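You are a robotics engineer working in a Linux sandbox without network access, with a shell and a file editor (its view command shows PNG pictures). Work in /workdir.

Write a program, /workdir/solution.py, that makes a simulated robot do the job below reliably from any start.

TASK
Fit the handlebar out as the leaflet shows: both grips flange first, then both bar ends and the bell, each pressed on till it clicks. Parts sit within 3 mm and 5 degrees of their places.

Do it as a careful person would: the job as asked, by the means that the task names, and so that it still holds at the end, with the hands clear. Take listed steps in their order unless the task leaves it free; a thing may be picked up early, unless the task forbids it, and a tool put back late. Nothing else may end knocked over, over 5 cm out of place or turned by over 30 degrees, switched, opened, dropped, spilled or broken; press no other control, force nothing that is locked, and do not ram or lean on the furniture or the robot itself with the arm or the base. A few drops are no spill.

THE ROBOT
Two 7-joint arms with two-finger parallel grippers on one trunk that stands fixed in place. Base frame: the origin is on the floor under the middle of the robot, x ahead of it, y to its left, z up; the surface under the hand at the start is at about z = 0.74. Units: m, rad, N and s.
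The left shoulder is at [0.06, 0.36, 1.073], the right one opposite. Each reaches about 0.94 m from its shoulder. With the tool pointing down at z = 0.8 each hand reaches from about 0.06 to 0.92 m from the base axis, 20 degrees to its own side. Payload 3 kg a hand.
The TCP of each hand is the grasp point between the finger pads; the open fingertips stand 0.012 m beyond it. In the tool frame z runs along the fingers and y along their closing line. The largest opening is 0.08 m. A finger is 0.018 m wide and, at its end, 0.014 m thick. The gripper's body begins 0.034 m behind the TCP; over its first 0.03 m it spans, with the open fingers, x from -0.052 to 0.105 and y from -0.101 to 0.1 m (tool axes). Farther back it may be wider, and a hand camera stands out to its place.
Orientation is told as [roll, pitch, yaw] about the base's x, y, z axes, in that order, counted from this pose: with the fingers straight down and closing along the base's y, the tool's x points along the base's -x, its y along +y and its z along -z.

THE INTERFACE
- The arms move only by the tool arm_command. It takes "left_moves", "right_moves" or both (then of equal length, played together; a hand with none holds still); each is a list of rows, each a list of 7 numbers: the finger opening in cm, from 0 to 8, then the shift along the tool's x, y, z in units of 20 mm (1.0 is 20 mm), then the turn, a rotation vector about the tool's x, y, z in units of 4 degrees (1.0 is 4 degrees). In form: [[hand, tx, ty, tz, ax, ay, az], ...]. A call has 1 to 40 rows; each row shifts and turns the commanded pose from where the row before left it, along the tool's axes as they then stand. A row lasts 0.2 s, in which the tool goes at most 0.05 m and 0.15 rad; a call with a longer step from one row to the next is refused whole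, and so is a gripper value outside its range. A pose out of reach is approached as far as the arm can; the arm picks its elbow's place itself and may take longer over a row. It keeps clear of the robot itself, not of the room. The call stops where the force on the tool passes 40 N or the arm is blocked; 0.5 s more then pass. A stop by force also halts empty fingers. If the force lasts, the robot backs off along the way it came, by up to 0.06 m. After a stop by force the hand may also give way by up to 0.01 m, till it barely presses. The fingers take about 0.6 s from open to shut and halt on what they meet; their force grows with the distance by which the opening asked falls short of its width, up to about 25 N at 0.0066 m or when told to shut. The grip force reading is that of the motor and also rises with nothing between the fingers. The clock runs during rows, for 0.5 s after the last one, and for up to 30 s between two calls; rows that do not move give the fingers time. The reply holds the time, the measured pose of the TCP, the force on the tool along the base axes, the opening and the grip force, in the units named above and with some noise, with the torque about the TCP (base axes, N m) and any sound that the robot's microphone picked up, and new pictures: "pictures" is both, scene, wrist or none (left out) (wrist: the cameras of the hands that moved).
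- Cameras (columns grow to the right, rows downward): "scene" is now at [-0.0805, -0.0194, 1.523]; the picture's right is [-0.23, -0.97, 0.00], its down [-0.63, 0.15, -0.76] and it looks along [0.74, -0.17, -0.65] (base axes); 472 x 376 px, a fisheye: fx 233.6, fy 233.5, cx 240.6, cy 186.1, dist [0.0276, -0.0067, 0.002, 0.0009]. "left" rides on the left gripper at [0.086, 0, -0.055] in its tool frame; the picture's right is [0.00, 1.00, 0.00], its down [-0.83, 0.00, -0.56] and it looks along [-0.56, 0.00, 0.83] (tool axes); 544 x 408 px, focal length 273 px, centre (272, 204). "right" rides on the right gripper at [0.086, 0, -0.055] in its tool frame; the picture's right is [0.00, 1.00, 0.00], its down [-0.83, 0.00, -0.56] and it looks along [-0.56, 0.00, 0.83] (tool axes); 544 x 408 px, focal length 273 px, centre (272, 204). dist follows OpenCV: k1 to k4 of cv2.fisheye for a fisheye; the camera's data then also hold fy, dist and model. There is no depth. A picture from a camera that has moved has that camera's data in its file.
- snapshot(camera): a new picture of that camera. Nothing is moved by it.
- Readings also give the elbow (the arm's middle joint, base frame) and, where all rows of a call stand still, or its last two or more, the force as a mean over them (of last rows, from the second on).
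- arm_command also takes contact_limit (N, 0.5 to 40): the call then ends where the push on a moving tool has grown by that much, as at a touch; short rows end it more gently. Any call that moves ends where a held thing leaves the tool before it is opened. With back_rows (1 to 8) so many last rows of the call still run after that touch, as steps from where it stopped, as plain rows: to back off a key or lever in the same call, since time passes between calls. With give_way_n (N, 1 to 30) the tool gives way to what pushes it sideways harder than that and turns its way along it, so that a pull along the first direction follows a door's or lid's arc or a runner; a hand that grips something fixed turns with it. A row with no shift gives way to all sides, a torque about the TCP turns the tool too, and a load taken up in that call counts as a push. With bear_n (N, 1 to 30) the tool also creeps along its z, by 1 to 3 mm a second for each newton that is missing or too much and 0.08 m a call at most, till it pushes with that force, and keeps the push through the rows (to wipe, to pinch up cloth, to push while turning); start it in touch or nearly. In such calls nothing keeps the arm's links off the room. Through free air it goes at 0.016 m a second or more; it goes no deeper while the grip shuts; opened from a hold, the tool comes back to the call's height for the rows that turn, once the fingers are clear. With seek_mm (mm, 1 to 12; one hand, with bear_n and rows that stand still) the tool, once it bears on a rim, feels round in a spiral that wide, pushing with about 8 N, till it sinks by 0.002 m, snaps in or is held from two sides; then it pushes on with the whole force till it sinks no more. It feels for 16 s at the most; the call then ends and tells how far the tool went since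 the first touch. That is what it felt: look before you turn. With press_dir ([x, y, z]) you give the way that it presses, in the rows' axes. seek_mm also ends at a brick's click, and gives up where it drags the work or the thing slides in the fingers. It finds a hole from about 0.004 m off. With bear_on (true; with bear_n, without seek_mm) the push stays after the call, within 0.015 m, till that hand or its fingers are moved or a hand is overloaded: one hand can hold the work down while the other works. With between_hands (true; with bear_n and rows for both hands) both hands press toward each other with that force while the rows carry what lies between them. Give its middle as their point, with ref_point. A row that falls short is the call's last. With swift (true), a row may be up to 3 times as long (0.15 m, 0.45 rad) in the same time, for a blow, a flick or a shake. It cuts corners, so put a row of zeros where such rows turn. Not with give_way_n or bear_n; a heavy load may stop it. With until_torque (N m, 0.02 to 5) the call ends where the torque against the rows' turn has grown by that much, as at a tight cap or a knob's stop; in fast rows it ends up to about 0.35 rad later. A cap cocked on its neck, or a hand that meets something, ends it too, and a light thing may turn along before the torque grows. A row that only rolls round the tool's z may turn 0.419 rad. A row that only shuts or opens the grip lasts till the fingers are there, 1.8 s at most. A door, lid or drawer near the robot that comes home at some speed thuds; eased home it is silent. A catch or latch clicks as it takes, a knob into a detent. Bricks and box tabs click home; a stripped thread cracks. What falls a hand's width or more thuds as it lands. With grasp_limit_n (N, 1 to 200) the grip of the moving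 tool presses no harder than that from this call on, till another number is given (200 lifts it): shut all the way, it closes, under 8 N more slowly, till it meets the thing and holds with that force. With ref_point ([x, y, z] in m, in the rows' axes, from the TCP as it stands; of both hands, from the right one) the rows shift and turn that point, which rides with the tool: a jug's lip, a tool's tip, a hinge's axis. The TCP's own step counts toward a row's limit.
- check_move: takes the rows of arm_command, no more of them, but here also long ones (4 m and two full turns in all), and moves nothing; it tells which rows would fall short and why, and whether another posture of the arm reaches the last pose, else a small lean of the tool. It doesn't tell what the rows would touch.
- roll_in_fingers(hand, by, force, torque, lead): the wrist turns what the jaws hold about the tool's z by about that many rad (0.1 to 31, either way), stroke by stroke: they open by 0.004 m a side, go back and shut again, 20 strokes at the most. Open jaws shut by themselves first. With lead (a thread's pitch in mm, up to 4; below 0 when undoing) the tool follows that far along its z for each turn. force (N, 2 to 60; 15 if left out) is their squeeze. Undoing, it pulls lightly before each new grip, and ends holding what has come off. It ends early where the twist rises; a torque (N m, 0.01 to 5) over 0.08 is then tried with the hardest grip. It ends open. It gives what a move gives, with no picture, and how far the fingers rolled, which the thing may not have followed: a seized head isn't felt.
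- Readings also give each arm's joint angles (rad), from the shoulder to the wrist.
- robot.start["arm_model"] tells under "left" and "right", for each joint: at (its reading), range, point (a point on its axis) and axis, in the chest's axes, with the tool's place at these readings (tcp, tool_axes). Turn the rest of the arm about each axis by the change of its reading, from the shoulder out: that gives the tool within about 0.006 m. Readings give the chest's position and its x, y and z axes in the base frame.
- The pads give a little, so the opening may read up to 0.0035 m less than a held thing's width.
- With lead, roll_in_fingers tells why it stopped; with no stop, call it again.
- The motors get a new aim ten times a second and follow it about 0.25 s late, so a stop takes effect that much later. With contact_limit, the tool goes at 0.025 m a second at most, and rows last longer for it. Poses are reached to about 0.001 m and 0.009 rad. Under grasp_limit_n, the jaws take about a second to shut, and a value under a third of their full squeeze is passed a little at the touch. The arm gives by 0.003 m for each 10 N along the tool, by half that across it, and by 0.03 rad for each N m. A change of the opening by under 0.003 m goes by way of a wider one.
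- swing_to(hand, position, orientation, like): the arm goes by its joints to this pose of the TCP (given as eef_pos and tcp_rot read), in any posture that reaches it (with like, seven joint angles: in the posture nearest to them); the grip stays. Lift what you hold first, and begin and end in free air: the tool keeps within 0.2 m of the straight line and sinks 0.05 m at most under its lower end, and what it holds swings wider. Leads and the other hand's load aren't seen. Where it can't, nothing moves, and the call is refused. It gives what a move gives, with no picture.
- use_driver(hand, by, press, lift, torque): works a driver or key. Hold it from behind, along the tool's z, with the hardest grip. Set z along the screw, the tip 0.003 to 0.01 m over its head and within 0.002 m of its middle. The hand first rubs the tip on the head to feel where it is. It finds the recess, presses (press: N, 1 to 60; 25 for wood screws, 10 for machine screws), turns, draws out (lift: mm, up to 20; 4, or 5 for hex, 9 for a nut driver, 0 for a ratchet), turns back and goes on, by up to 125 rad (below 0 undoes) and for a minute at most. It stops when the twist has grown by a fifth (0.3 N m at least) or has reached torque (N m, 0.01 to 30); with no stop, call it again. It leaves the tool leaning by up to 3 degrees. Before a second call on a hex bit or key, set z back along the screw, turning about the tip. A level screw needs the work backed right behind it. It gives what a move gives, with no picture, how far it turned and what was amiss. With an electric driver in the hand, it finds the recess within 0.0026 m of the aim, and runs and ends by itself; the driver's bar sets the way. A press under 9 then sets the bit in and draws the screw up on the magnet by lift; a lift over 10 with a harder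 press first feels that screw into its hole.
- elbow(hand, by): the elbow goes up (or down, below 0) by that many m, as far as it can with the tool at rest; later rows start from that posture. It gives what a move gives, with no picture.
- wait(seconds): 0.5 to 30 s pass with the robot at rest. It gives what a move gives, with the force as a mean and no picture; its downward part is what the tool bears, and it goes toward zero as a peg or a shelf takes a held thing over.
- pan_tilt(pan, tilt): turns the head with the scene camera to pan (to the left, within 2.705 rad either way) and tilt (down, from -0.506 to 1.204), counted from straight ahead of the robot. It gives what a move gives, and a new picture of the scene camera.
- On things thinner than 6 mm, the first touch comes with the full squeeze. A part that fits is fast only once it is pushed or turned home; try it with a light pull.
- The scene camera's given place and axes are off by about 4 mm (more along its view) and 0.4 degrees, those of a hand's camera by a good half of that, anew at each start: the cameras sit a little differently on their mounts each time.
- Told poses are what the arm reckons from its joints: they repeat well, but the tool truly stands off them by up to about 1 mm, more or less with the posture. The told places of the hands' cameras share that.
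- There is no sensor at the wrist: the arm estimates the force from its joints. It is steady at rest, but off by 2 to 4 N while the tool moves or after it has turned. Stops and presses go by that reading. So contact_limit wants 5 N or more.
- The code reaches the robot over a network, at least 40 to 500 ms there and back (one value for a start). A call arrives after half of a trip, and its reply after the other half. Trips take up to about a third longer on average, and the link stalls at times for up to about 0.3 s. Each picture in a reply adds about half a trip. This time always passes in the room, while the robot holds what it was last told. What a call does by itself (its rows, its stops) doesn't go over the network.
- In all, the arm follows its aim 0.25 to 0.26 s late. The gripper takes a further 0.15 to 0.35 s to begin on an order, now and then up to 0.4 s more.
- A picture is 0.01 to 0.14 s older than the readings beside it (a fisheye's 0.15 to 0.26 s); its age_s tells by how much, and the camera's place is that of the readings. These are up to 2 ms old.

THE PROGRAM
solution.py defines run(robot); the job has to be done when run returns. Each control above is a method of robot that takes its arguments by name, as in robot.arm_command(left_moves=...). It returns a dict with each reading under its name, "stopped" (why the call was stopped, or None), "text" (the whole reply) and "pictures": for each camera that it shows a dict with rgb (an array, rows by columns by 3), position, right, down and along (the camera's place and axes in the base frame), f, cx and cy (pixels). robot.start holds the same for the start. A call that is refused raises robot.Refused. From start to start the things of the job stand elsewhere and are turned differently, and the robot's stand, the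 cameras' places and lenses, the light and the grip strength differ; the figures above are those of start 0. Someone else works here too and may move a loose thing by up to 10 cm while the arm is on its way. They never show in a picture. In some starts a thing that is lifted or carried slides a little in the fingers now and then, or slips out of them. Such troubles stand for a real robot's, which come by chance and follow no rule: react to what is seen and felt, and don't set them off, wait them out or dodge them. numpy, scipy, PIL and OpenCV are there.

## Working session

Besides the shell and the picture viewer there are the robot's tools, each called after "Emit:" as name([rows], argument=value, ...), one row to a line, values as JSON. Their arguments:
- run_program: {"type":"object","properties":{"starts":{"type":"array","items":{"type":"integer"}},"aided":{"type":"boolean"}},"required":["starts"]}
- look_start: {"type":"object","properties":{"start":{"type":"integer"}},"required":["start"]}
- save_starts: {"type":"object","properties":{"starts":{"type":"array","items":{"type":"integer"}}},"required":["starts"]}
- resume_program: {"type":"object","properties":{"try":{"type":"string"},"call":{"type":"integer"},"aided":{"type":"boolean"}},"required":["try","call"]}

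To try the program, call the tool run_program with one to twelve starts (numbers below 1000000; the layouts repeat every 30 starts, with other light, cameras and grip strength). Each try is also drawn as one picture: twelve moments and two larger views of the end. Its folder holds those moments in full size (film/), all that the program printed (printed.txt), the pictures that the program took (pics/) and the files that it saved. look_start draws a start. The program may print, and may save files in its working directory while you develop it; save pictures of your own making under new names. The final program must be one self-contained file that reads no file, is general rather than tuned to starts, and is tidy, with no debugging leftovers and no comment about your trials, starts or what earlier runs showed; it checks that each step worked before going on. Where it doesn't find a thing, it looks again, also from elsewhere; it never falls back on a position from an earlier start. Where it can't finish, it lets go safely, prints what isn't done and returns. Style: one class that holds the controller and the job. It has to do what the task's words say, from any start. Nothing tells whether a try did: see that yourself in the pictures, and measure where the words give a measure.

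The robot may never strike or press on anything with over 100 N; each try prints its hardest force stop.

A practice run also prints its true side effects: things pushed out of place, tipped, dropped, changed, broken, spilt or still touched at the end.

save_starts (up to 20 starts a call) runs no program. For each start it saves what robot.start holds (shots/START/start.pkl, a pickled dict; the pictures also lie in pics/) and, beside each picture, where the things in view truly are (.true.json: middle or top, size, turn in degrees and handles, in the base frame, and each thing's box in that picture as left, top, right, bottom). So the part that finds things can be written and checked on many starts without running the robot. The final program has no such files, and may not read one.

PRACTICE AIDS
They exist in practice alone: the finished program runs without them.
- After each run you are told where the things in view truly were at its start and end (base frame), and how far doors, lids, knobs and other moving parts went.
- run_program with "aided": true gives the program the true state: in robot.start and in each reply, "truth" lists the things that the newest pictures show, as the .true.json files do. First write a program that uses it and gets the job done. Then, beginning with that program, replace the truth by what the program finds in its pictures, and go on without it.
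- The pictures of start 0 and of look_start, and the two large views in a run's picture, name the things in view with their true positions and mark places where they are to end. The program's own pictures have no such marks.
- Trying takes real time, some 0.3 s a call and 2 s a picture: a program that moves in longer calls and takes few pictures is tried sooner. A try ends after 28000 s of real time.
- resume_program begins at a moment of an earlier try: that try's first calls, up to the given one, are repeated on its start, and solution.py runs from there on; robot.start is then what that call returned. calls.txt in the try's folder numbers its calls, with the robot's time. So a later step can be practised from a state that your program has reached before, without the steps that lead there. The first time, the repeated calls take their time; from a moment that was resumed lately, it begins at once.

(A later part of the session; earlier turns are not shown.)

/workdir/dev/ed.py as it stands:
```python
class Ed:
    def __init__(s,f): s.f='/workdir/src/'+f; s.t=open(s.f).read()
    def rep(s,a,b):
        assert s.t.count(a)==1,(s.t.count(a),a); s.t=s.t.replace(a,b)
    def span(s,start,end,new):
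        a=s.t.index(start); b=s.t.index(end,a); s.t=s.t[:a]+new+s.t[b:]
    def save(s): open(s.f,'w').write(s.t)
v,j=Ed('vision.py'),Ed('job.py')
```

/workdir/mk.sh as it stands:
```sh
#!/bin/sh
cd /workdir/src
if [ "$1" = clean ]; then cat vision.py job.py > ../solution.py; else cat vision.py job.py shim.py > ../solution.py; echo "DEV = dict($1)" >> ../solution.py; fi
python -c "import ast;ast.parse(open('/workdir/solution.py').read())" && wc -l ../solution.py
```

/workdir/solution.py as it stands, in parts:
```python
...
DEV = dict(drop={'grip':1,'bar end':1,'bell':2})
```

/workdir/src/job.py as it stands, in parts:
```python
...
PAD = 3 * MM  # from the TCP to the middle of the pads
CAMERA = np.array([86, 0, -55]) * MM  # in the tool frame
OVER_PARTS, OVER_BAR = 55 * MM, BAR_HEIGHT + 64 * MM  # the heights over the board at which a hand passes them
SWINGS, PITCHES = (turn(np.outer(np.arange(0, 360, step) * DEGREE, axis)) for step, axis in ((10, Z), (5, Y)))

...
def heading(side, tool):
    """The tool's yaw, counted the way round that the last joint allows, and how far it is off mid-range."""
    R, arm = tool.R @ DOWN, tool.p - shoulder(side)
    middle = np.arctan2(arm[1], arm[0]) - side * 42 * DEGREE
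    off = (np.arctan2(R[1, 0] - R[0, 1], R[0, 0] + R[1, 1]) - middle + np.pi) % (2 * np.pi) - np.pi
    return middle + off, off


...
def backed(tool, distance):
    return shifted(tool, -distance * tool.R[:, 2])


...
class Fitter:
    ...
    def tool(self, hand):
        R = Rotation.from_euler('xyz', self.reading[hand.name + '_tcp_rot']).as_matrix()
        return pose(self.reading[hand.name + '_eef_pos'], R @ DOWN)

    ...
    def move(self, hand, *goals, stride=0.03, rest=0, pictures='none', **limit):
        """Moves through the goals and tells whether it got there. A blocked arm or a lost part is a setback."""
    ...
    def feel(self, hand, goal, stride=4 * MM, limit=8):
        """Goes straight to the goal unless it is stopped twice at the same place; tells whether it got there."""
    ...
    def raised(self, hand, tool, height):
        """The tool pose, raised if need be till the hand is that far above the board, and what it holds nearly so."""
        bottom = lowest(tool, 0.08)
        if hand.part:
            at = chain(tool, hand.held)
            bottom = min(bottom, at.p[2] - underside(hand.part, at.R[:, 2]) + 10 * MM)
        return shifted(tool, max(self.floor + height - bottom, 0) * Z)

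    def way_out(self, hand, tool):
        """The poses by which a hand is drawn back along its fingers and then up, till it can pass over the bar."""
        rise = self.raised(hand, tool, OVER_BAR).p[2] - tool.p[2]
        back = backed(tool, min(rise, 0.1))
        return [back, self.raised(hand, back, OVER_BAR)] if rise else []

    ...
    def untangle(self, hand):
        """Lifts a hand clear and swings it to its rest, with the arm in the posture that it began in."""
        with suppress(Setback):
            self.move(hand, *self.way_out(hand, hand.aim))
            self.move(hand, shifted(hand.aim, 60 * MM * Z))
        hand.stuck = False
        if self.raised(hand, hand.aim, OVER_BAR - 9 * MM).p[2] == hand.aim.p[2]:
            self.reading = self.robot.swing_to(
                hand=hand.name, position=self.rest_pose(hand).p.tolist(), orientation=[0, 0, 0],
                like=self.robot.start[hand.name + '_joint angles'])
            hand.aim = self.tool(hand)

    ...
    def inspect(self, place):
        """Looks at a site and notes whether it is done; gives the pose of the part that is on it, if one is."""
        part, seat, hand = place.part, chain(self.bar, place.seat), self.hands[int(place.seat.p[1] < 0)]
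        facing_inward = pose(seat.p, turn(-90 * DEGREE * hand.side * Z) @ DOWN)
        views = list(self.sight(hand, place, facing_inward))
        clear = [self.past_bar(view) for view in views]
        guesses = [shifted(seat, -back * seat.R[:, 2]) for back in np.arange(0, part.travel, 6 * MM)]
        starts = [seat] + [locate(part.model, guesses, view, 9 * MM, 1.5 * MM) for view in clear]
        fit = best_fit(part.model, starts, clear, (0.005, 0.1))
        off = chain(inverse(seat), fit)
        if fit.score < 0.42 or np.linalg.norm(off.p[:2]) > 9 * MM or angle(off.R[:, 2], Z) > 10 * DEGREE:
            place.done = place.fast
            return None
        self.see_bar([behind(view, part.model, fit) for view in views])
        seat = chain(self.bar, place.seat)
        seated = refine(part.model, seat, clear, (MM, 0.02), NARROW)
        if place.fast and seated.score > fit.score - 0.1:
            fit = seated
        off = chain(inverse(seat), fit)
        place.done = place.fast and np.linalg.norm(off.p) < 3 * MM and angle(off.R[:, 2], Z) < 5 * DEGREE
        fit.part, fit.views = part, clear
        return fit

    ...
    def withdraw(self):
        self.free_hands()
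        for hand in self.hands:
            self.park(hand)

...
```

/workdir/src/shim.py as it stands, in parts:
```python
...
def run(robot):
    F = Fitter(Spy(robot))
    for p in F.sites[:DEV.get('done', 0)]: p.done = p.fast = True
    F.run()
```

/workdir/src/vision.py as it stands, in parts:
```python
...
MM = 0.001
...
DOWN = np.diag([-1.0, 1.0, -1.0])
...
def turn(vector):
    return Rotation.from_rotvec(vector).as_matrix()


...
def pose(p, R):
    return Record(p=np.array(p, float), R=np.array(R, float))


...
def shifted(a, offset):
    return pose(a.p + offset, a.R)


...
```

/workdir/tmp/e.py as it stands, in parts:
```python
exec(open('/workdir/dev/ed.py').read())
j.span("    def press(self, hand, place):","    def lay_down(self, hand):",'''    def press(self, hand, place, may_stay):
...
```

```bash
cd /workdir; cat src/vision.py; cat src/shim.py
```

```text
"""Fits out a handlebar: both grips, then both bar ends, then the bell, each pressed on till it clicks.

The parts and the bar are bodies of revolution. Their outlines are fitted to the pictures of the hand
cameras, which gives the pose of a part where it lies, its pose in the fingers and the pose of the bar.
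"""
import re
from contextlib import suppress
from itertools import product
from types import SimpleNamespace as Record

import cv2
import numpy as np
from scipy.spatial import KDTree
from scipy.spatial.transform import Rotation

MM = 0.001
DEGREE = np.pi / 180
X, Y, Z = np.eye(3)
DOWN = np.diag([-1.0, 1.0, -1.0])
Setback = RuntimeError  # raised where a step does not work out


# Poses

def unit(v):
    return v / np.maximum(np.linalg.norm(v, axis=-1, keepdims=True), 1e-12)


def turn(vector):
    return Rotation.from_rotvec(vector).as_matrix()


def angle(a, b):
    return np.arccos(np.clip(unit(a) @ unit(b), -1, 1))


def frame(axis, hint=Z):
    """The rotation whose z is axis and whose x is as near to hint as can be."""
    z = unit(axis)
    x = hint - z * (hint @ z)
    x = unit(x if np.linalg.norm(x) > 0.05 else X - z * z[0])
    return np.column_stack([x, np.cross(z, x), z])


def pose(p, R):
    return Record(p=np.array(p, float), R=np.array(R, float))


def chain(a, b):
    return pose(a.p + a.R @ b.p, a.R @ b.R)


def inverse(a):
    return pose(-a.R.T @ a.p, a.R.T)


def shifted(a, offset):
    return pose(a.p + offset, a.R)


# The kit. Sizes are in mm; a part's z is the way it is pressed on.

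def lathe(profile, rims=(), origin=(0, 0, 0), axis=Z):
    """A body of revolution: its profile and the circular edges that show, as (height, radius)."""
    return Record(profile=np.array(profile, float) * MM, rims=np.array(rims, float).reshape(-1, 2) * MM,
                  at=pose(np.array(origin) * MM, frame(axis)))


def ring(start, end, radius):
    return lathe([(start, radius), (end, radius)], list(product((start, end), (radius, 11.14))), axis=Y)


def hsv(image):
    return cv2.cvtColor(image / 255, cv2.COLOR_RGB2HSV).transpose(2, 0, 1)


def orange(image):
    hue, saturation, value = hsv(image)
    return np.float32((hue > 5) & (hue < 28) & (saturation > 0.62) & (value > 0.15))


def brass(image):
    hue, saturation, value = hsv(image)
    return np.float32((hue > 30) & (hue < 60) & (saturation > 0.6) & (value > 0.15))


def black(image):
    return -1.5 * np.log(np.clip(image.max(2), 35, 130) / 130)


def white(image):
    _, saturation, value = hsv(image)
    return np.clip(4 * (value - 0.35), 0, 1) * (saturation < 0.33)


def slate(image):
    _, saturation, value = hsv(image)
    return np.float32((saturation < 0.25) & (value < 0.55))


BAR = [lathe([(-211.7, 11.14), (211.7, 11.14)], list(product((-211.7, 211.7), (11.14, 8.9))), axis=Y),
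       ring(-92.1, -87.5, 14.19), ring(87.5, 92.1, 14.19), ring(-23.9, 23.9, 16.15), ring(48.2, 64, 13.24),
       lathe([(8, 8.9), (17.3, 8.9), (17.3, 4.05), (26.8, 4.05)], [(17.3, 8.9), (17.3, 4.05), (26.8, 4.05)],
             origin=(0, 56.1, 0)),
       lathe([(-85, 14.9), (-12, 14.9)])]
TABLE_HEIGHT = 0.74
BAR_HEIGHT = 125 * MM  # over the board
STEM = 110 * MM  # from the bar down to where it rocks in its socket
SOCKET_HEIGHT = 20 * MM
# The board, and the socket and the cradles on it: x and y from the bar's foot, and the three sizes.
BOARD = (-60, 0, 320, 880, 12)
FIXTURES = [(0, 0, 57, 57, 41), (-140, 170, 31, 84, 12), (-140, -170, 31, 84, 12), (-140, 320, 31, 26, 12),
            (-140, -320, 31, 26, 12)]

# tilt: the degrees of its z from straight up once it is on the bar. force: the most it is pressed on with, in N.
# holds: where along its z a part is gripped to be fitted; spare_holds also serve to lay it down anew.
# rests: how it can lie on a level surface, as (degrees of its z from straight up, height of its origin).
# marks: circles on its surface, as (height, radius, whether they are of the part's colour).
GRIP = Record(
    name='grip', colour=orange, length=120 * MM, width=31.7 * MM, middle=0.0, tip=60 * MM, travel=120 * MM,
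    tilt=90, force=15, holds=(0, -15, 15, -30, 30), spare_holds=(-45, 45),
    rests=[(88, 17.9), (0, 60), (180, 60)],
    marks=[(-40, 15.85, True), (0, 15.85, True), (40, 15.85, True)],
    model=[lathe([(-59.95, 15.85), (55.9, 15.85), (55.9, 19.85), (59.95, 19.85)],
                 [(-59.95, 15.85), (-59.95, 11.1), (55.9, 19.85), (59.95, 19.85)])])
BAR_END = Record(
    name='bar end', colour=black, length=31 * MM, width=31.4 * MM, middle=0.0, tip=18 * MM, travel=18 * MM,
    tilt=90, force=24, holds=(-10.5,), spare_holds=(-6, -2, 1),
    rests=[(90, 15.7), (117, 13.9), (0, 13.2), (180, 18)], marks=[],
    model=[lathe([(-13.15, 13.78), (-11.1, 15.69), (0, 15.69), (0, 8.52), (16.55, 8.52), (18.02, 7.04)],
                 [(-13.15, 13.78), (-11.1, 15.69), (0, 15.69), (16.55, 8.52), (18.02, 7.04)])])
BELL = Record(
    name='bell', colour=brass, length=40 * MM, width=39.8 * MM, middle=-18 * MM, tip=0.0, travel=9.5 * MM,
    tilt=180, force=15, holds=(-14, -17), spare_holds=(-10, -6),
    rests=[(180, 0), (150, 8.5), (106, 16.2), (90, 19.9), (60, 27), (25, 32), (0, 34)],
    marks=[(-30.5, 11.4, True), (-24.7, 17.7, True), (-14, 19.92, True), (-0.5, 8, False), (-0.5, 13, False)],
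    model=[lathe([(-34.2, 3), (-33.2, 3), (-32.2, 7.5), (-30.5, 11.4), (-27.9, 15), (-24.7, 17.7), (-21.1, 19.4),
                  (-17.5, 19.92), (-10.6, 19.92), (-10.6, 17.1), (-0.5, 17.1)],
                 [(-34.2, 3), (-10.6, 19.92), (-0.5, 17.1), (-0.5, 4.4)])])
PARTS = GRIP, BELL, BAR_END


# Outlines of models, and what hides them

def cones(model, at):
    """A model as rows of cone sections: base, axis, length and the two radii."""
    rows = []
    for piece in model:
        here = chain(at, piece.at)
        axis = here.R[:, 2]
        rows += [[*(here.p + s0 * axis), *axis, s1 - s0, r0, r1]
                 for (s0, r0), (s1, r1) in zip(piece.profile[:-1], piece.profile[1:]) if s1 > s0]
    return np.array(rows)


def finger_cones(tool, gap):
    """The fingers as cones that block the hand camera's sight."""
    rows, y = [], gap / 2 / MM
    for side, (a, b, radius) in product((-1, 1), (((0, y - 1, 1.5), (0, y + 17, 1.5), 13),
                                                  ((0, y + 11, -4), (0, y + 26, -30), 13),
                                                  ((0, y + 8, -36), (0, y + 40, -36), 16))):
        a, b = (tool.p + tool.R @ (np.array(v) * [MM, side * MM, MM]) for v in (a, b))
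        rows.append([*a, *unit(b - a), np.linalg.norm(b - a), radius * MM, radius * MM])
    return np.array(rows)


def hidden(points, eye, solids, margin=0.15 * MM):
    """For each point, whether the line from it to the eye passes through one of the cones."""
    base, axis, length, r0, r1 = solids[:, :3], solids[:, 3:6], *solids[:, 6:].T
    q, d = points[:, None] - base, (eye - points)[:, None]
    s, ds = (q * axis).sum(2), (d * axis).sum(2)
    ds = np.where(abs(ds) < 1e-9, 1e-9, ds)
    ends = np.sort([-s / ds, (length - s) / ds], axis=0)
    t0 = np.maximum(ends[0], 3 * margin / np.linalg.norm(d, axis=2))
    t1 = np.minimum(ends[1], 1)
    slope = (r1 - r0) / length
    r, dr = r0 - margin + slope * s, slope * ds
    a = (d * d).sum(2) - ds ** 2 - dr ** 2
    b = (q * d).sum(2) - s * ds - r * dr
    c = (q * q).sum(2) - s ** 2 - r ** 2
    deepest = np.clip(-b / np.maximum(a, 1e-12), t0, t1)
    least = np.min([(a * t + 2 * b) * t + c for t in (t0, t1, deepest)], axis=0)
    return ((t1 > t0) & (least < 0)).any(1)


def outline(model, at, eye, spacing):
    """Points on the rims and the silhouette of a model, and their tangents."""
    found = []
    for piece in model:
        here = chain(at, piece.at)
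        e = here.R.T @ (eye - here.p)
        rise, flare = np.diff(piece.profile, axis=0).T
        s, r = piece.profile[:-1].T
        # A strip of the surface faces the eye within this angle of the eye's bearing.
        facing = np.arccos(np.clip((r * rise + flare * (e[2] - s))
                                   / np.maximum(np.hypot(e[0], e[1]) * rise, 1e-12), -1, 1))
        runs = [(rim, rim, 0, np.pi) for rim in piece.rims]
        runs += [(a, b, limb, limb) for a, b, limb in zip(piece.profile, piece.profile[1:], facing) if 0 < limb < np.pi]
        runs += [(corner, corner, one, other) for corner, one, other in zip(piece.profile[1:], facing, facing[1:])
                 if one != other and not (piece.rims == corner).all(1).any()]
        for (a, b, first, last), side in product(runs, (-1, 1)):
            count = round((np.linalg.norm(b - a) + a[1] * abs(last - first)) / spacing)
            t = (np.arange(count)[:, None] + 0.5) / max(count, 1)
            around = np.arctan2(e[1], e[0]) + side * (first + t * (last - first))
            out = np.cos(around) * X + np.sin(around) * Y
            height, radius = np.hsplit(a + t * (b - a), 2)
            tangents = out @ [Y, -X, 0 * Z] if first != last else unit((b - a)[0] * Z + (b - a)[1] * out)
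            found.append((here.p + (radius * out + height * Z) @ here.R.T, tangents @ here.R.T))
    return [np.concatenate(column) for column in zip(*found)]


def pad_edges(gap):
    """Points on the finger pads' edges in the tool frame, their tangents and outward directions."""
    rows = []
    for side in (-1, 1):
        back, shank = side * (gap / 2 / MM + 9.44), side * (gap / 2 / MM + 8.15)
        rows += [((9.1, back, -3.8), (9.1, back, 7.5), (0, side, 0)),
                 ((6.1, shank, -5.8), (-5.9, shank, -5.8), (0, side, 0)),
                 ((9.1, back - 2 * side, 9.5), (9.1, back - 7 * side, 9.5), (0, 0, 1)),
                 ((-7.9, back - side, -5.8), (-7.9, back - 6 * side, -5.8), (-1, 0, 0))]
    a, b, out = np.repeat(np.array(rows), 12, axis=0).transpose(1, 0, 2)
    t = np.tile(np.linspace(0, 1, 12), len(rows))[:, None]
    return (a + t * (b - a)) * MM, unit(b - a), out


# Pictures. A view holds an image, its camera and the cones that block its sight.

WIDE = (8, 6, 4, 3, 2, 1.5, 1.5)  # how many pixels far edges are sought, round by round
NARROW = (3, 3, 2, 2, 1.5, 1.5)
FIXED = (1e-6, 1e-5)  # the spread of a pose that is only to be scored


def behind(view, model, at):
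    """The view with a model in the way."""
    return Record(**{**vars(view), 'blocks': np.vstack([view.blocks, cones(model, at)])})


def project(view, points):
    q = (points - view.camera.p) @ view.camera.R
    return view.centre + view.f * q[..., :2] / np.maximum(q[..., 2:], 1e-3)


def in_picture(view, pixels):
    return ((pixels > 3) & (pixels < np.array(view.image.shape[1::-1]) - 4)).all(-1)


def sample(image, pixels):
    return cv2.remap(image, np.float32(pixels), None, cv2.INTER_LINEAR, borderMode=cv2.BORDER_REPLICATE)


def normals(view, points, tangents):
    return unit((project(view, points + 1e-4 * tangents) - project(view, points))[:, ::-1] * [1, -1])


def seen_outline(model, at, view, spacing):
    """The outline points that the view can see, and their normals in the picture."""
    points, tangents = outline(model, at, view.camera.p, spacing)
    keep = in_picture(view, project(view, points))
    keep[keep] = ~hidden(points[keep], view.camera.p, np.vstack([cones(model, at), view.blocks]))
    return points[keep], normals(view, points[keep], tangents[keep])


def nearest_edges(image, pixels, n, reach):
    """Along each normal, the offset in pixels to the best colour edge within reach, and its contrast."""
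    offsets = np.arange(-reach - 1.5, reach + 1.6, 0.5)
    line = pixels[:, None] + offsets[:, None] * n[:, None]
    beside = (n[:, ::-1] * [1, -1])[:, None]
    profile = sum(sample(image, line + k * beside) for k in (-1, 0, 1)) / 3
    jump = np.sqrt(((profile[:, 4:] - profile[:, :-4]) ** 2).mean(2))
    offsets = offsets[3:-3]
    left, middle, right = jump[:, :-2], jump[:, 1:-1], jump[:, 2:]
    merit = np.sqrt(middle) * ((middle >= left) & (middle > right)) * np.exp(-0.5 * (offsets / reach) ** 2)
    best = np.arange(len(n)), merit.argmax(1)
    fine = 0.25 * (right[best] - left[best]) / np.maximum(2 * middle[best] - left[best] - right[best], 1e-6)
    offset = offsets[best[1]] + np.clip(fine, -0.25, 0.25)
    edge = pixels[:, None] + offset[:, None, None] * n[:, None]
    askew = np.sqrt(((sample(image, edge + beside) - sample(image, edge - beside)) ** 2).mean((1, 2)))
    return offset, middle[best] * (merit[best] > 0) * (askew < 0.6 * middle[best] + 2)


def jacobian(view, points, n, pivot):
    """How far the points move along their normals, in pixels, for a shift and a turn about the pivot."""
    q = (points - view.camera.p) @ view.camera.R
    slope = np.column_stack([n, -(n * q[:, :2]).sum(1) / q[:, 2]]) * view.f / q[:, 2:] @ view.camera.R.T
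    return np.hstack([slope, np.cross(points - pivot, slope)])


def robust_step(J, miss, weight, spread, drift, scale):
    """The shift and turn that best undo the misses, heedless of outliers and held back by the spread."""
    prior, step = np.diag(np.repeat(spread, 3) ** -2.0), np.zeros(6)
    for widen in (4, 2, 1.4, 1, 1):
        w = weight / (1 + ((miss - J @ step) / (scale * widen)) ** 2) ** 2 / (2 * scale) ** 2
        step = np.linalg.solve(J.T * w @ J + prior, J.T @ (w * miss) - prior @ drift)
    return step


def nudged(at, step):
    return pose(at.p + step[:3], turn(step[3:]) @ at.R)


def calibrate(view, tool, gap):
    """Moves the view's camera to where the open finger pads show it to be; gives the share of edges that agree."""
    points, tangents, out = (v @ tool.R.T for v in pad_edges(gap))
    points = points + tool.p
    pixels, n = project(view, points), normals(view, points, tangents)
    n *= np.sign(((project(view, points + MM * out) - pixels) * n).sum(1))[:, None]
    shifts = np.mgrid[-30:31, -30:31].reshape(2, -1, 1).transpose(1, 2, 0)
    shade = np.log(view.image.mean(2) + 10)
    for pad in np.split(np.arange(len(points)), 2):
        moved = pixels[pad] + shifts
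        contrast = sample(shade, moved + 2 * n[pad]) - sample(shade, moved - 2 * n[pad])
        pixels[pad] += shifts[np.clip(contrast, -1, 0.6).mean(1).argmax()]
    drift = np.zeros(6)
    for reach in (3, 3, 2, 1.5):
        offset, contrast = nearest_edges(view.image, pixels, n, reach)
        miss = ((pixels - project(view, points)) * n).sum(1) + offset
        step = robust_step(-jacobian(view, points, n, view.camera.p), miss, np.clip(contrast / 30, 0, 1),
                           (2.5 * MM, 0.004), drift, max(0.4, np.median(abs(miss)) / 2))
        drift += step
        view.camera = nudged(view.camera, step)
        pixels = project(view, points)
    return np.mean(abs(miss) < 0.8)


def matches(model, at, view, reach):
    """For the outline of a model: its jacobian, and the offset and contrast of the picture's edges near it."""
    pixel = np.linalg.norm(at.p - view.camera.p) / view.f
    points, n = seen_outline(model, at, view, np.clip(3 * pixel, MM, 3 * MM))
    if not len(points):
        return np.zeros((0, 6)), np.zeros(0), np.zeros(0)
    offset, contrast = nearest_edges(view.image, project(view, points), n, reach)
    depth = (points - view.camera.p) @ view.camera.R[:, 2]
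    beyond = points + n @ view.camera.R.T[:2] * ((offset + 2 * np.sign(offset)) * depth / view.f)[:, None]
    own = ~hidden(beyond, view.camera.p, view.blocks)
    return jacobian(view, points, n, at.p)[own], offset[own], contrast[own]


def refine(model, guess, views, spread=(0.02, 0.5), reaches=WIDE):
    """The pose near guess whose outline lies on the views' edges, with the share that does as its score."""
    at, drift = pose(guess.p, guess.R), np.zeros(6)
    for reach in reaches:
        J, miss, contrast = map(np.concatenate, zip(*(matches(model, at, view, reach) for view in views)))
        if len(miss) < 20:
            return Record(p=guess.p, R=guess.R, score=0.0)
        step = robust_step(J, miss, np.clip(contrast / 12, 0, 1) ** 2, spread, drift, max(0.5, reach / 3))
        drift += step
        at = nudged(at, step)
    at.score = np.mean((abs(miss - J @ step) < 0.8) * np.clip(contrast / 6, 0, 1))
    return at


def best_fit(model, guesses, views, spread):
    return max((refine(model, guess, views, spread, reaches) for guess, reaches in product(guesses, (WIDE, NARROW))),
               key=lambda fit: fit.score)


def colour_match(part, at, view):
    """1 where the part's marks have the colours they should in the view, down to 0 where none has."""
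    if not part.marks:
        return 1.0
    around = np.arange(16) * np.pi / 8
    points = at.p + MM * np.array([(radius * np.cos(a), radius * np.sin(a), height)
                                   for height, radius, _ in part.marks for a in around]) @ at.R.T
    right = (part.colour(sample(view.image, project(view, points)[None]))[0] > 0.5) == np.repeat(
        [mark[2] for mark in part.marks], len(around))
    seen = ~hidden(points, view.camera.p, np.vstack([cones(part.model, at), view.blocks]))
    return min((right[seen].sum() + 1) / (0.6 * seen.sum() + 1), 1)


def locate(model, guesses, view, radius, grain, plane=(X, Y), spread=(0.01, 0.3), judge=lambda at: 1):
    """Slides each guess about in a plane over the picture's edges, refines the likeliest and gives the best."""
    grid = np.arange(-(radius // grain), radius // grain + 1) * grain
    shifts = np.array(list(product(grid, grid))) @ np.array(plane)
    width = max(1.0, 0.7 * grain * view.f / np.linalg.norm(guesses[0].p - view.camera.p))
    image = cv2.GaussianBlur(view.image, (0, 0), width / 2)
    ranked = []
    for guess in guesses:
        points, n = seen_outline(model, guess, view, 2 * grain)
        if len(points) >= 10:
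            pixels = project(view, points + shifts[:, None])
            contrast = abs(sample(image, pixels + width * n) - sample(image, pixels - width * n)).mean(2)
            merit = (contrast / (contrast + 15)).mean(1)
            best = shifted(guess, shifts[merit.argmax()])
            ranked.append((merit.max() * judge(best), best))
    ranked.sort(key=lambda entry: -entry[0])
    reaches = np.maximum(np.array([3, 2, 1.5, 1, 0.5, 0, 0]) * width, 1.5).round(1)
    fits = [refine(model, guess, [view], spread, reaches) for _, guess in ranked[:6]]
    for fit in fits:
        fit.score *= judge(fit)
    return max(fits, key=lambda fit: fit.score, default=Record(p=guesses[0].p, R=guesses[0].R, score=0.0))


def blobs(view, colour, height, size):
    """Places on a level plane where the view shows a patch of that colour and size; those on the board first."""
    cell = 2.5 * MM
    x, y = np.mgrid[0.15:1.1:cell, -0.9:0.9:cell]
    points = np.dstack([x, y, np.full_like(x, height)])
    pixels = project(view, points)
    plan = cv2.morphologyEx(sample(colour(view.image), pixels), cv2.MORPH_TOPHAT, np.ones((35, 35)))
    plan = cv2.GaussianBlur(plan * in_picture(view, pixels), (0, 0), size / 4 / cell)
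    peaks = (plan == cv2.dilate(plan, np.ones((15, 15)))) & (plan > 0.06)
    board = cv2.blur(sample(slate(view.image), pixels), (61, 61))
    points = points[peaks][np.argsort(-(plan * (board + 0.1))[peaks])]
    return points[~hidden(points, view.camera.p, view.blocks)]


def locate_lying(part, guesses, view, radius, grain):
    """Locates a loose part and tries it end for end as well. A doubt goes to the way it usually lies."""
    def judge(at):
        usual = abs(angle(at.R[:, 2], Z) / DEGREE - part.rests[0][0]) < 10
        return colour_match(part, at, view) * (1 if usual else 0.92)

    fit = locate(part.model, guesses, view, radius, grain, judge=judge)
    axis = fit.R[:, 2]
    reverse = pose(fit.p + 2 * part.middle * axis, frame(-axis))
    return max(fit, locate(part.model, [reverse], view, 6 * MM, 1.5 * MM, judge=judge), key=lambda at: at.score)


def overlap(a, b):
    """Whether two located parts take up the same room."""
    cores = [at.p + (at.part.middle + np.linspace(-0.5, 0.5, 12)[:, None] * (at.part.length - at.part.width))
             * at.R[:, 2] for at in (a, b)]
    return np.linalg.norm(cores[0][:, None] - cores[1], axis=2).min() < 0.38 * (a.part.width + b.part.width)


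def confirms(a, b):
    """Whether two fits from different views agree well enough to make up for a low score."""
    return overlap(a, b) and angle(a.R[:, 2], b.R[:, 2]) < 10 * DEGREE and a.score + b.score > 1.15


def resting_poses(part, place, floor):
    """The ways a part can lie on the floor with its middle over a place."""
    poses = []
    for tilt, height in part.rests:
        count = 1 + int(2 * np.pi * np.sin(tilt * DEGREE) * part.length / (12 * MM))
        for yaw in np.arange(count) * 2 * np.pi / count:
            R = turn(yaw * Z) @ turn(tilt * DEGREE * Y)
            poses.append(pose([*(place - part.middle * R[:, 2])[:2], floor + height * MM], R))
    return poses


# ---- development shim
import pickle, time, traceback, sys
np.set_printoptions(precision=1, suppress=True, linewidth=220)
_print = print
_log = open('log.txt', 'w')
def log(*a): _print(*a, file=_log, flush=True)
def print(*a): _print(*[str(x)[:110] for x in a]); log('>>', *a)
def fmt(a):
    z = a.R[:, 2]
    return f"{a.p*1000} t{angle(z,Z)/DEGREE:.1f} y{np.arctan2(z[1],z[0])/DEGREE:.1f}" + (f" s{a.score:.2f}" if hasattr(a, 'score') else '')
class Spy:
    def __init__(s, robot): s._r = robot; s.start = robot.start; s.Refused = robot.Refused; s.n = 0; s.truth = robot.start.get('truth', [])
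    def __getattr__(s, k):
        f = getattr(s._r, k)
        def call(**a):
            if k == 'arm_command' and 'grip' in DEV: a['grasp_limit_n'] = DEV['grip']
            r = f(**a); s.n += 1
            if r.get('pictures'): s.truth = r.get('truth', [])
            if k == 'check_move':
                if 'short' in r['text']: log(f'#{s.n} check', r['text'][:150])
                return r
            hs = [h for h in ('left', 'right') if h + '_moves' in a or a.get('hand') == h]
            ex = [l for l in r['text'].split('\n') if not l.startswith(('left_', 'right_', 'chest', 'head ', 'time_s', 'pictures', 'left joints allow', 'right joints allow', 'stops so far'))]
            for h in hs:
                log(f"#{s.n} t{r['time_s']:.0f} {h[0]} n{len(a.get(h+'_moves',[]))}{' L%g'%a['contact_limit'] if 'contact_limit' in a else ''}{' pic' if r.get('pictures') else ''}", np.array(r[h + '_eef_pos']) * 1000, np.degrees(r[h + '_tcp_rot']), 'F', r[h + '_wrist_force'], f"g{r[h+'_finger_gap']*1000:.1f}", (r['stopped'] or '').replace("the force on the tool changed by as much as was asked; the commanded pose now lies on the row's line, as far along as the tool got", 'TOUCH'), [e for e in ex if not e.startswith('stopped')] or '')
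            return r
        return call
def traced(name, show):
    f = getattr(Fitter, name)
    def g(self, *a, **k):
        t = time.process_time()
        try: r = f(self, *a, **k)
        except Setback as e:
            if not hasattr(e, 'told'): e.told = 1; log(f'  !! {name}: {e}')
            raise
        m = show(self, r, *a)
        if m is not None: log(f'  = {name} ({time.process_time()-t:.1f}s)', m)
        return r
    setattr(Fitter, name, g)
def tr(self, *names):
    return ' | '.join(f"{t['name'].split()[-1]} {np.array(t['centre'])*1000} t{t['tilt']}" for t in self.robot.truth if any(n in t['name'] for n in names))
def keep(self, v, hand):
    pickle.dump(dict(rgb=v.image.astype(np.uint8), camera=v.camera, f=v.f, centre=v.centre, tool=v.tool, gap=self.gap(hand), hand=hand.name, bar=self.bar, held=hand.held if hand.part else None,
                     part=hand.part and hand.part.name, done=[p.done for p in self.sites], floor=self.floor, truth=self.robot.truth), open(f'v{self.robot.n:03d}.pkl', 'wb'))
traced('view', lambda s, r, hand: keep(s, r, hand))
traced('find_bar', lambda s, r, *a: r and f'{s.bar.p*1000} {Rotation.from_matrix(s.bar.R).as_rotvec(degrees=True)} s{s.bar.score:.2f}')
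traced('see_bar', lambda s, r, *a: f'{s.bar.p*1000} {Rotation.from_matrix(s.bar.R).as_rotvec(degrees=True)} s{s.bar.score:.2f} T {tr(s,"silver")}')
traced('survey', lambda s, r, *a: '; '.join(f'{t.part.name} {fmt(t)}' for t in s.loose))
traced('sightings', lambda s, r, part, v: f'{part.name}: ' + '; '.join(fmt(t) for t in r) + ' T ' + tr(s, part.name))
traced('find', lambda s, r, *a: fmt(r))
traced('plan', lambda s, r, *a: r and f'{r.hand.name} held {fmt(r.held)} cost {r.cost:.2f} grasp {fmt(r.grasp)} yaw {heading(r.hand.side,r.grasp)[0]/DEGREE:.0f} ' + (f'tool {fmt(r.tool)} yaw {heading(r.hand.side,r.tool)[0]/DEGREE:.0f}' if r.tool else 'RELAY'))
traced('lay_tool', lambda s, r, h: f'{fmt(r)} part {fmt(chain(r, h.held))}')
traced('see_held', lambda s, r, hand, v: f'{fmt(hand.held)} s{_last[0].score:.2f} world {fmt(chain(v.tool,hand.held))} T {tr(s,hand.part.name)}')
traced('inspect', lambda s, r, p: f'{p.name} done={p.done} ' + (f'{fmt(r)} off {fmt(chain(inverse(chain(s.bar,p.seat)),r))}' if r else 'none') + ' T ' + tr(s, p.part.name))
traced('press', lambda s, r, h, p: f'{p.name} stays={r} fast={p.fast} clicked={s.clicked} grip={s.reading[h.name+"_finger_force"]}')
traced('approach', lambda s, r, t, *a: fmt(t))
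traced('has_slid', lambda s, r, h: f'{r} {fmt(h.held)}')
traced('take', lambda s, r, *a: fmt(r.hand.held))
traced('carrying_way', lambda s, r, *a: '')
traced('lay_down', lambda s, r, *a: '')
_refine, _last = refine, [None]
def refine(*a, **k):
    _last[0] = _refine(*a, **k); return _last[0]
_move = Fitter.move
def move(self, hand, *goals, **k):
    if goals and self.bar and not hand.docked and 'contact_limit' not in k:
        path = [step for a, b in zip((hand.aim,) + goals, goals) for step in route(hand.side, a, b, 0.015)]
        pts = surface(self.assembly(), self.bar)
        room = [clearance(t, max(self.gap(hand), hand.opening), pts, 0) for t in path]
        if hand.part: room = [min(r, np.linalg.norm((surface(hand.part.model, chain(t, hand.held))[::3, None] - pts[::2]), axis=2).min()) if abs(t.p[0] - self.bar.p[0]) < 0.1 else r for r, t in zip(room, path)]
        if min(room) < 3 * MM and len(room) > 1: log(f'  NEAR {min(room)*1000:.1f} at {int(np.argmin(room))}/{len(room)}', sys._getframe(1).f_code.co_name, sys._getframe(2).f_code.co_name)
    if k.get('stride') == 0.015 and k.get('pictures') and hand.part:
        place = next(p for p in self.sites if not p.done)
        place.drops = getattr(place, 'drops', 0) + 1
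        path = [step for a, b in zip((hand.aim,) + goals, goals) for step in route(hand.side, a, b, 0.015)]
        log(f'  carry {len(goals)} corners {len(path)} rows', *(((g.p - self.board().p) / MM).round().astype(int) for g in goals))
        if place.drops <= DEV.get('drop', {}).get(place.part.name, 0):
            rng = np.random.default_rng(int(abs(hand.aim.p).sum() * 1e6))
            n = int(rng.uniform(0.2, 0.95) * min(len(path), 38))
            rows = self.rows(hand, path[:n + 2])
            for r in rows[hand.name + '_moves'][max(n - 2, 0):]: r[0] = 8
            log('  DROP'); self.reading = self.robot.arm_command(**rows); hand.aim = path[:n + 2][-1]
            self.set_fingers(hand, 0.0)
    return _move(self, hand, *goals, **k)
Fitter.move = move
_lu = Fitter.line_up
def line_up(self, hand, place, tool):
    _lu(self, hand, place, tool)
    if place.name in DEV.get('stuck', ()) and not hasattr(place, 'was'):
        place.was = hand.stuck = True; raise Setback('made stuck')
Fitter.line_up = line_up
def run(robot):
    F = Fitter(Spy(robot))
    for p in F.sites[:DEV.get('done', 0)]: p.done = p.fast = True
    F.run()
```

```bash
cd /workdir; grep -n "" runs/050_start10*/log.txt | sed -n '/#30[0-9] /,/#32[5] /p' | cut -c1-260 | head -60
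```

```text
466:#300 t808 r n3 [ 518.2 -139.2  802.4] [  0.7 -36.1  46.2] F [-0.2, 2.5, 0.6] g51.4  
467:#301 t811 r n8 L8 [ 530.9 -125.9  775.6] [  0.6 -36.1  46.2] F [1.0, 0.9, -2.3] g51.4  
468:#302 t812 r n1 pic [ 530.7 -125.7  775.4] [  0.6 -36.1  46.2] F [1.3, 1.0, -1.9] g51.4  
469:#303 t813 r n1 [ 530.7 -125.6  775.4] [  0.3 -35.7  46.4] F [0.5, 1.0, -1.6] g51.4  
470:#304 t814 r n1 [ 530.4 -126.6  776.5] [  0.3 -35.7  46.4] F [0.6, 0.6, -1.0] g51.4  
471:#305 t816 r n4 [ 530.6 -126.6  776.4] [  0.3 -35.7  46.4] F [0.8, 0.1, -1.2] g37.8  
472:  = take (12.8s) [-9.1 -0.3 -2.7] t144.8 y-179.8
473:#306 t818 r n5 L10 [ 523.  -135.3  793. ] [  0.3 -35.7  46.4] F [0.0, -1.3, 0.9] g37.8  
474:#307 t819 r n1 pic [ 522.8 -135.1  792.8] [  0.3 -35.7  46.4] F [0.7, -1.0, 1.5] g37.8  
475:  = see_held (0.4s) [-10.6   0.1  -1.8] t145.2 y179.9 s0.61 world [ 528.  -129.6  800.5] t0.9 y-123.2 T bell [ 528. -131.  784.] t180
476:  = lay_tool (0.2s) [ 489.1 -117.8  788.3] t112.5 y-0.9 part [ 483.3 -117.8  779.2] t102.3 y179.2
477:  = carrying_way (1.4s) 
478:  carry 4 corners 39 rows [-109  -23   72] [-141  -23   72] [-141  -23   69] [-137    2   66]
479:#309 t830 r n40 pic [ 488.7 -115.6  817.9] [ -0.2  67.4 178.6] F [0.3, -1.8, -0.9] g37.8  
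480:#310 t834 r n16 L6 [ 488.2 -115.8  787.7] [ -0.2  67.4 178.6] F [-0.3, 1.9, -0.6] g31.8  
481:  = lay_down (2.0s) 
482:#311 t835 r n1 [ 487.3 -114.   787.3] [ -0.1  67.4 178.6] F [-0.6, 0.6, -0.6] g31.8  
483:#312 t837 r n4 [ 487.3 -114.   787.3] [ -0.1  67.4 178.6] F [-0.8, 0.8, -0.7] g51.8  
484:#313 t839 r n4 [ 450.9 -113.8  802.1] [ -0.1  67.4 178.6] F [0.7, 1.8, -0.9] g51.8  
485:#314 t841 r n40 [ 358.1 -110.9  885.2] [  0.   67.3 178.7] F [0.1, 2.3, -0.8] g51.8  ["right hand out of reach, approached as far as the arm can: row 6 (row 6: the arm would meet the robot's body; short by 0.009 m and 0.0 rad)"]
486:  !! find: the right arm fell short
487:>> bell: the right arm fell short
488:#315 t842 r n5 [ 340.8 -110.9  892.4] [ -0.1  67.3 178.8] F [0.3, 1.3, -1.0] g51.8  ["right hand out of reach, approached as far as the arm can: row 1 (row 1: the arm would meet the robot's body; short by 0.01 m and 0.0 rad)"]
489:#316 t844 r n39 [ 340.8 -110.8  892.4] [  0.   67.4 178.7] F [-0.1, 1.5, -0.5] g51.8  ["right hand out of reach, approached as far as the arm can: row 1 (row 1: the arm would meet the robot's body; short by 0.027 m and 0.0 rad)"]
490:  !! find: the right arm fell short
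491:>> bell: the right arm fell short
492:#317 t844 r n5 [ 340.8 -110.8  892.4] [ -0.1  67.4 178.7] F [-0.1, 1.6, -0.2] g51.8  ["right hand out of reach, approached as far as the arm can: row 1 (row 1: the arm would meet the robot's body; short by 0.027 m and 0.0 rad)"]
493:#318 t846 r n39 [ 340.8 -110.8  892.4] [ -0.1  67.4 178.7] F [-0.2, 1.4, -0.3] g51.8  ["right hand out of reach, approached as far as the arm can: row 1 (row 1: the arm would meet the robot's body; short by 0.027 m and 0.0 rad)"]
494:  !! find: the right arm fell short
495:>> bell: the right arm fell short
496:#319 t847 r n5 [ 340.8 -110.8  892.4] [ -0.1  67.4 178.7] F [-0.2, 1.5, -0.3] g51.8  ["right hand out of reach, approached as far as the arm can: row 1 (row 1: the arm would meet the robot's body; short by 0.027 m and 0.0 rad)"]
497:#320 t848 r n39 [ 340.8 -110.8  892.4] [ -0.1  67.4 178.7] F [-0.4, 1.5, -0.2] g51.8  ["right hand out of reach, approached as far as the arm can: row 1 (row 1: the arm would meet the robot's body; short by 0.027 m and 0.0 rad)"]
498:  !! find: the right arm fell short
499:>> bell: the right arm fell short
500:#321 t849 r n5 [ 340.8 -110.8  892.4] [ -0.1  67.4 178.7] F [-0.3, 1.4, -0.2] g51.8  ["right hand out of reach, approached as far as the arm can: row 1 (row 1: the arm would meet the robot's body; short by 0.027 m and 0.0 rad)"]
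501:#322 t850 r n39 [ 340.8 -110.8  892.4] [ -0.1  67.4 178.7] F [-0.3, 1.3, -0.1] g51.8  ["right hand out of reach, approached as far as the arm can: row 1 (row 1: the arm would meet the robot's body; short by 0.027 m and 0.0 rad)"]
502:  !! find: the right arm fell short
503:>> bell: the right arm fell short
504:#323 t851 r n5 [ 340.8 -110.8  892.4] [  0.   67.4 178.7] F [-0.1, 1.4, 0.0] g51.8  ["right hand out of reach, approached as far as the arm can: row 1 (row 1: the arm would meet the robot's body; short by 0.027 m and 0.0 rad)"]
505:#324 t852 r n39 [ 340.8 -110.8  892.4] [ -0.1  67.4 178.7] F [-0.1, 1.4, -0.1] g51.8  ["right hand out of reach, approached as far as the arm can: row 1 (row 1: the arm would meet the robot's body; short by 0.027 m and 0.0 rad)"]
506:  !! find: the right arm fell short
507:>> bell: the right arm fell short
508:#325 t853 r n5 [ 340.8 -110.8  892.4] [ -0.1  67.4 178.7] F [-0.1, 1.3, -0.1] g51.8  ["right hand out of reach, approached as far as the arm can: row 1 (row 1: the arm would meet the robot's body; short by 0.027 m and 0.0 rad)"]
```

```bash
cd /workdir; cat > tmp/e51.py <<'EOF'
exec(open('/workdir/dev/ed.py').read())
j.rep('''CAMERA = np.array([86, 0, -55]) * MM  # in the tool frame
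''','''CAMERA = np.array([86, 0, -55]) * MM  # in the tool frame
NEAREST = 0.44  # the x to which a leaning hand may be drawn back before its arm meets the trunk
''')
j.rep('''        back = backed(tool, min(rise, 0.1))
''','''        back = backed(tool, np.clip((tool.p[0] - NEAREST) / max(tool.R[0, 2], 0.01), 0, min(rise, 0.1)))
''')
j.rep('''            self.move(hand, *self.way_out(hand, hand.aim))
            self.move(hand, shifted(hand.aim, 60 * MM * Z))
''','''            self.move(hand, *self.way_out(hand, hand.aim))
        with suppress(Setback):
            upright = pose(hand.aim.p + 60 * MM * Z, turn(heading(hand.side, hand.aim)[0] * Z) @ DOWN)
            self.feel(hand, self.raised(hand, upright, OVER_BAR))
''')
j.rep("np.linalg.norm(off.p) < 3 * MM and angle","np.linalg.norm(off.p) < 5 * MM and angle")
j.save()
EOF
python tmp/e51.py; grep -h "= plan" runs/0[34]*/log.txt | grep -o "grasp \[[^]]*\] t[0-9.]* y[-0-9.]*" | sed 's/grasp \[ *//; s/\]//; s/t//; s/y//' | awk '$1<470{print}' | sort -n | head -20; grep -h "= find_bar" runs/032*/log.txt | sed 's/.*) \[ *//' | awk '{print $1}' | sort -n | sed -n '1p;$p'
```

```text
415.1  38.7 768.6 166.6 54.6
416.1  39.5 770.  178.3 -37.2
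417.1  38.7 768.9 179.4 -110.9grep: runs/032*/log.txt: No such file or directory
```

```bash
cd /workdir; cat > tmp/e52.py <<'EOF'
exec(open('/workdir/dev/ed.py').read())
s=Ed('shim.py')
s.rep('''    F.run()''','''    if DEV.get('tangled'): F.hands[1].stuck = True
    if DEV.get('park'): F.withdraw(); return
    F.run()''')
s.save()
EOF
python tmp/e52.py; ./mk.sh "park=1"; grep -n "^31[2-6]\b" runs/050_start10*/calls.txt | cut -c1-150; ls runs | tail -14
```

```text
1345 ../solution.py
312:312 837.0 s arm_command
313:313 838.6 s arm_command
314:314 841.2 s arm_command
315:315 842.5 s arm_command
316:316 843.5 s arm_command
049_start8
049_start9
050_start1
050_start10
050_start12
050_start13
050_start14
050_start15
050_start16
050_start17
050_start18
050_start19
050_start20
050_start5
```

Emit:
resume_program(try="050_start10", call=313)

```text
start 10: the program ran to its end; ended at 849 s after 2 calls; force stops 0; side effects: none; picture: runs/051_start10/film.png
truly, at the start (base frame, m): orange handlebar grip middle [0.486, 0.05, 0.775], turned -80.0 degrees; black bar end middle [0.486, 0.197, 0.775], turned -90.0 degrees; orange handlebar grip middle [0.486, -0.29, 0.775], turned -100.0 degrees; black bar end middle [0.486, -0.437, 0.775], turned -90.0 degrees; brass bell middle [0.409, 0.002, 0.768], turned 121.0 degrees; silver handlebar middle [0.626, -0.12, 0.828], turned -90.0 degrees; handlebar kit board middle [0.566, -0.12, 0.766], turned -90.0 degrees
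truly, at the end (base frame, m): orange handlebar grip middle [0.628, 0.032, 0.877], turned 0.0 degrees; orange handlebar grip middle [0.624, -0.272, 0.877], turned 179.0 degrees; black bar end middle [0.624, -0.331, 0.877], turned 2.0 degrees; brass bell middle [0.51, -0.112, 0.772], turned 20.0 degrees; white axle bolt pack middle [0.546, 0.55, 0.751], turned -86.0 degrees; silver handlebar middle [0.626, -0.12, 0.828], turned -91.0 degrees; paste pot middle [0.726, 0.415, 0.761], turned -100.0 degrees; handlebar kit board middle [0.566, -0.12, 0.766], turned -90.0 degrees
```

```bash
cd /workdir; cat runs/051_start10/log.txt | cut -c1-220; ./mk.sh "park=1,tangled=1"
```

```text
#1 t847 r n40 [ 399.8 -390.5 1050.4] [0.2 2.1 5.1] F [-1.3, -0.5, 0.9] g79.8  
#2 t848 r n1 [ 399.5 -398.9 1052.5] [ 0.3 -0.1 -0.1] F [1.0, -0.9, -0.3] g79.8  
1345 ../solution.py
```

Emit:
resume_program(try="050_start10", call=316)

```text
start 10: the program crashed; ended at 847 s after 3 calls; force stops 0; side effects: none; picture: runs/052_start10/film.png
truly, at the start (base frame, m): orange handlebar grip middle [0.486, 0.05, 0.775], turned -80.0 degrees; black bar end middle [0.486, 0.197, 0.775], turned -90.0 degrees; orange handlebar grip middle [0.486, -0.29, 0.775], turned -100.0 degrees; black bar end middle [0.486, -0.437, 0.775], turned -90.0 degrees; brass bell middle [0.409, 0.002, 0.768], turned 121.0 degrees; silver handlebar middle [0.626, -0.12, 0.828], turned -90.0 degrees; handlebar kit board middle [0.566, -0.12, 0.766], turned -90.0 degrees
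truly, at the end (base frame, m): orange handlebar grip middle [0.628, 0.032, 0.877], turned 0.0 degrees; black bar end middle [0.628, 0.091, 0.877], turned 0.0 degrees; orange handlebar grip middle [0.624, -0.272, 0.877], turned 179.0 degrees; black bar end middle [0.624, -0.331, 0.877], turned 2.0 degrees; brass bell middle [0.51, -0.112, 0.772], turned 20.0 degrees; handlebar kit board middle [0.566, -0.12, 0.766], turned -90.0 degrees; silver handlebar middle [0.626, -0.12, 0.828], turned -91.0 degrees; white axle bolt pack middle [0.546, 0.55, 0.751], turned -86.0 degrees; paste pot middle [0.726, 0.415, 0.761], turned -100.0 degrees
Traceback (most recent call last):
  File "solution.py", line 1343, in run
    if DEV.get('park'): F.withdraw(); return
                        ~~~~~~~~~~^^
  File "solution.py", line 1231, in withdraw
    self.park(hand)
    ~~~~~~~~~^^^^^^
  File "solution.py", line 737, in park
    self.move(hand, *self.way(hand, hand.aim, self.rest_pose(hand)))
    ~~~~~~~~~^^^^^^^^^^^^^^^^^^^^^^^^^^^^^^^^^^^^^^^^^^^^^^^^^^^^^^^
  File "solution.py", line 1331, in move
    return _move(self, hand, *goals, **k)
  File "solution.py", line 679, in move
    raise Setback(f"the {hand.name} arm {stopped or 'fell short'}")
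RuntimeError: the right arm fell short
```

```bash
cd /workdir; cat runs/052_start10/log.txt | cut -c1-320
```

```text
#1 t845 r n4 [ 340.7 -110.9  892.5] [  0.   67.4 178.8] F [-0.1, 1.7, -0.4] g79.8  ["right hand out of reach, approached as far as the arm can: row 2 (row 2: the arm would meet the robot's body; short by 0.027 m and 0.0 rad)"]
#2 t846 r n15 L8 [ 340.7 -110.9  892.5] [  0.   67.4 178.7] F [0.0, -0.2, -0.1] g79.8  ["right hand out of reach, approached as far as the arm can: row 1 (row 1: the arm would meet the robot's body; short by 0.004 m and 0.07 rad)"]
#3 t847 r n38 [ 340.7 -110.9  892.5] [  0.   67.4 178.7] F [-0.2, 0.1, -0.1] g79.8  ["right hand out of reach, approached as far as the arm can: row 2 (row 2: the arm would meet the robot's body; short by 0.027 m and 0.0 rad)"]
```

```bash
cd /workdir; cat > tmp/e53.py <<'EOF'
exec(open('/workdir/dev/ed.py').read())
j.rep('''            upright = pose(hand.aim.p + 60 * MM * Z, turn(heading(hand.side, hand.aim)[0] * Z) @ DOWN)
''','''            (x, y, z), yaw = hand.aim.p, heading(hand.side, hand.aim)[0]
            upright = pose([max(x, NEAREST), y, z + 60 * MM], turn(yaw * Z) @ DOWN)
''')
j.save()
EOF
python tmp/e53.py; sed -i 's/F.withdraw(); return/F.persist("end", F.withdraw, lambda: all(F.parked(h) for h in F.hands), 3); return/' src/shim.py; ./mk.sh "park=1,tangled=1"
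```

```text
1346 ../solution.py
```

Emit:
resume_program(try="050_start10", call=316)

```text
start 10: the program ran to its end; ended at 856 s after 9 calls; force stops 0; side effects: none; picture: runs/053_start10/film.png
truly, at the start (base frame, m): orange handlebar grip middle [0.486, 0.05, 0.775], turned -80.0 degrees; black bar end middle [0.486, 0.197, 0.775], turned -90.0 degrees; orange handlebar grip middle [0.486, -0.29, 0.775], turned -100.0 degrees; black bar end middle [0.486, -0.437, 0.775], turned -90.0 degrees; brass bell middle [0.409, 0.002, 0.768], turned 121.0 degrees; silver handlebar middle [0.626, -0.12, 0.828], turned -90.0 degrees; handlebar kit board middle [0.566, -0.12, 0.766], turned -90.0 degrees
truly, at the end (base frame, m): orange handlebar grip middle [0.628, 0.032, 0.877], turned 0.0 degrees; black bar end middle [0.628, 0.091, 0.877], turned 0.0 degrees; orange handlebar grip middle [0.624, -0.272, 0.877], turned 179.0 degrees; brass bell middle [0.51, -0.112, 0.772], turned 20.0 degrees; handlebar kit board middle [0.566, -0.12, 0.766], turned -90.0 degrees; silver handlebar middle [0.626, -0.12, 0.828], turned -91.0 degrees; white axle bolt pack middle [0.546, 0.55, 0.751], turned -86.0 degrees; paste pot middle [0.726, 0.415, 0.761], turned -100.0 degrees
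end: the right arm fell short
end: the right arm fell short
end: the right arm fell short
```

```bash
cd /workdir; cat runs/053_start10/log.txt | cut -c1-320
```

```text
#1 t845 r n4 [ 340.7 -110.9  892.5] [  0.   67.4 178.8] F [-0.1, 1.7, -0.4] g79.8  ["right hand out of reach, approached as far as the arm can: row 2 (row 2: the arm would meet the robot's body; short by 0.027 m and 0.0 rad)"]
#2 t848 r n29 L8 [ 365.3 -110.4  907.3] [ -0.4  50.6 178.4] F [-1.5, -0.3, 1.1] g79.8  ["right hand out of reach, approached as far as the arm can: row 8 (row 8: the arm would meet the robot's body; short by 0.003 m and 0.035 rad)"]
#3 t849 r n34 [ 365.2 -110.4  907.3] [ -0.4  50.7 178.4] F [-0.9, -0.4, 1.0] g79.8  ["right hand out of reach, approached as far as the arm can: row 2 (row 2: the arm would meet the robot's body; short by 0.024 m and 0.0 rad)"]
>> end: the right arm fell short
#4 t850 r n3 [ 365.2 -110.4  907.3] [ -0.4  50.7 178.4] F [-0.7, -0.5, 1.3] g79.8  ["right hand out of reach, approached as far as the arm can: row 2 (row 2: the arm would meet the robot's body; short by 0.024 m and 0.0 rad)"]
#5 t851 r n24 L8 [ 365.2 -110.4  907.3] [ -0.4  50.7 178.4] F [0.2, -0.2, -0.1] g79.8  ["right hand out of reach, approached as far as the arm can: row 1 (row 1: the arm would meet the robot's body; short by 0.004 m and 0.035 rad)"]
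#6 t852 r n34 [ 365.2 -110.4  907.3] [ -0.4  50.7 178.4] F [0.3, -0.3, -0.3] g79.8  ["right hand out of reach, approached as far as the arm can: row 2 (row 2: the arm would meet the robot's body; short by 0.024 m and 0.0 rad)"]
>> end: the right arm fell short
#7 t853 r n3 [ 365.2 -110.4  907.3] [ -0.4  50.7 178.4] F [0.4, -0.5, -0.3] g79.8  ["right hand out of reach, approached as far as the arm can: row 2 (row 2: the arm would meet the robot's body; short by 0.024 m and 0.0 rad)"]
#8 t854 r n24 L8 [ 365.2 -110.4  907.3] [ -0.4  50.7 178.4] F [0.2, 0.0, -0.1] g79.8  ["right hand out of reach, approached as far as the arm can: row 1 (row 1: the arm would meet the robot's body; short by 0.004 m and 0.035 rad)"]
#9 t856 r n34 [ 365.2 -110.4  907.3] [ -0.4  50.7 178.4] F [0.1, 0.2, -0.2] g79.8  ["right hand out of reach, approached as far as the arm can: row 2 (row 2: the arm would meet the robot's body; short by 0.024 m and 0.0 rad)"]
>> end: the right arm fell short
```

```bash
cd /workdir; sed -i 's/upright = pose(\[max(x, NEAREST), y, z + 60 \* MM\], turn(yaw \* Z) @ DOWN)/upright = pose([max(x, NEAREST), y + 60 * MM * hand.side, z + 60 * MM], turn(yaw * Z) @ DOWN)/' src/job.py; ./mk.sh "park=1,tangled=1"
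```

```text
1346 ../solution.py
```

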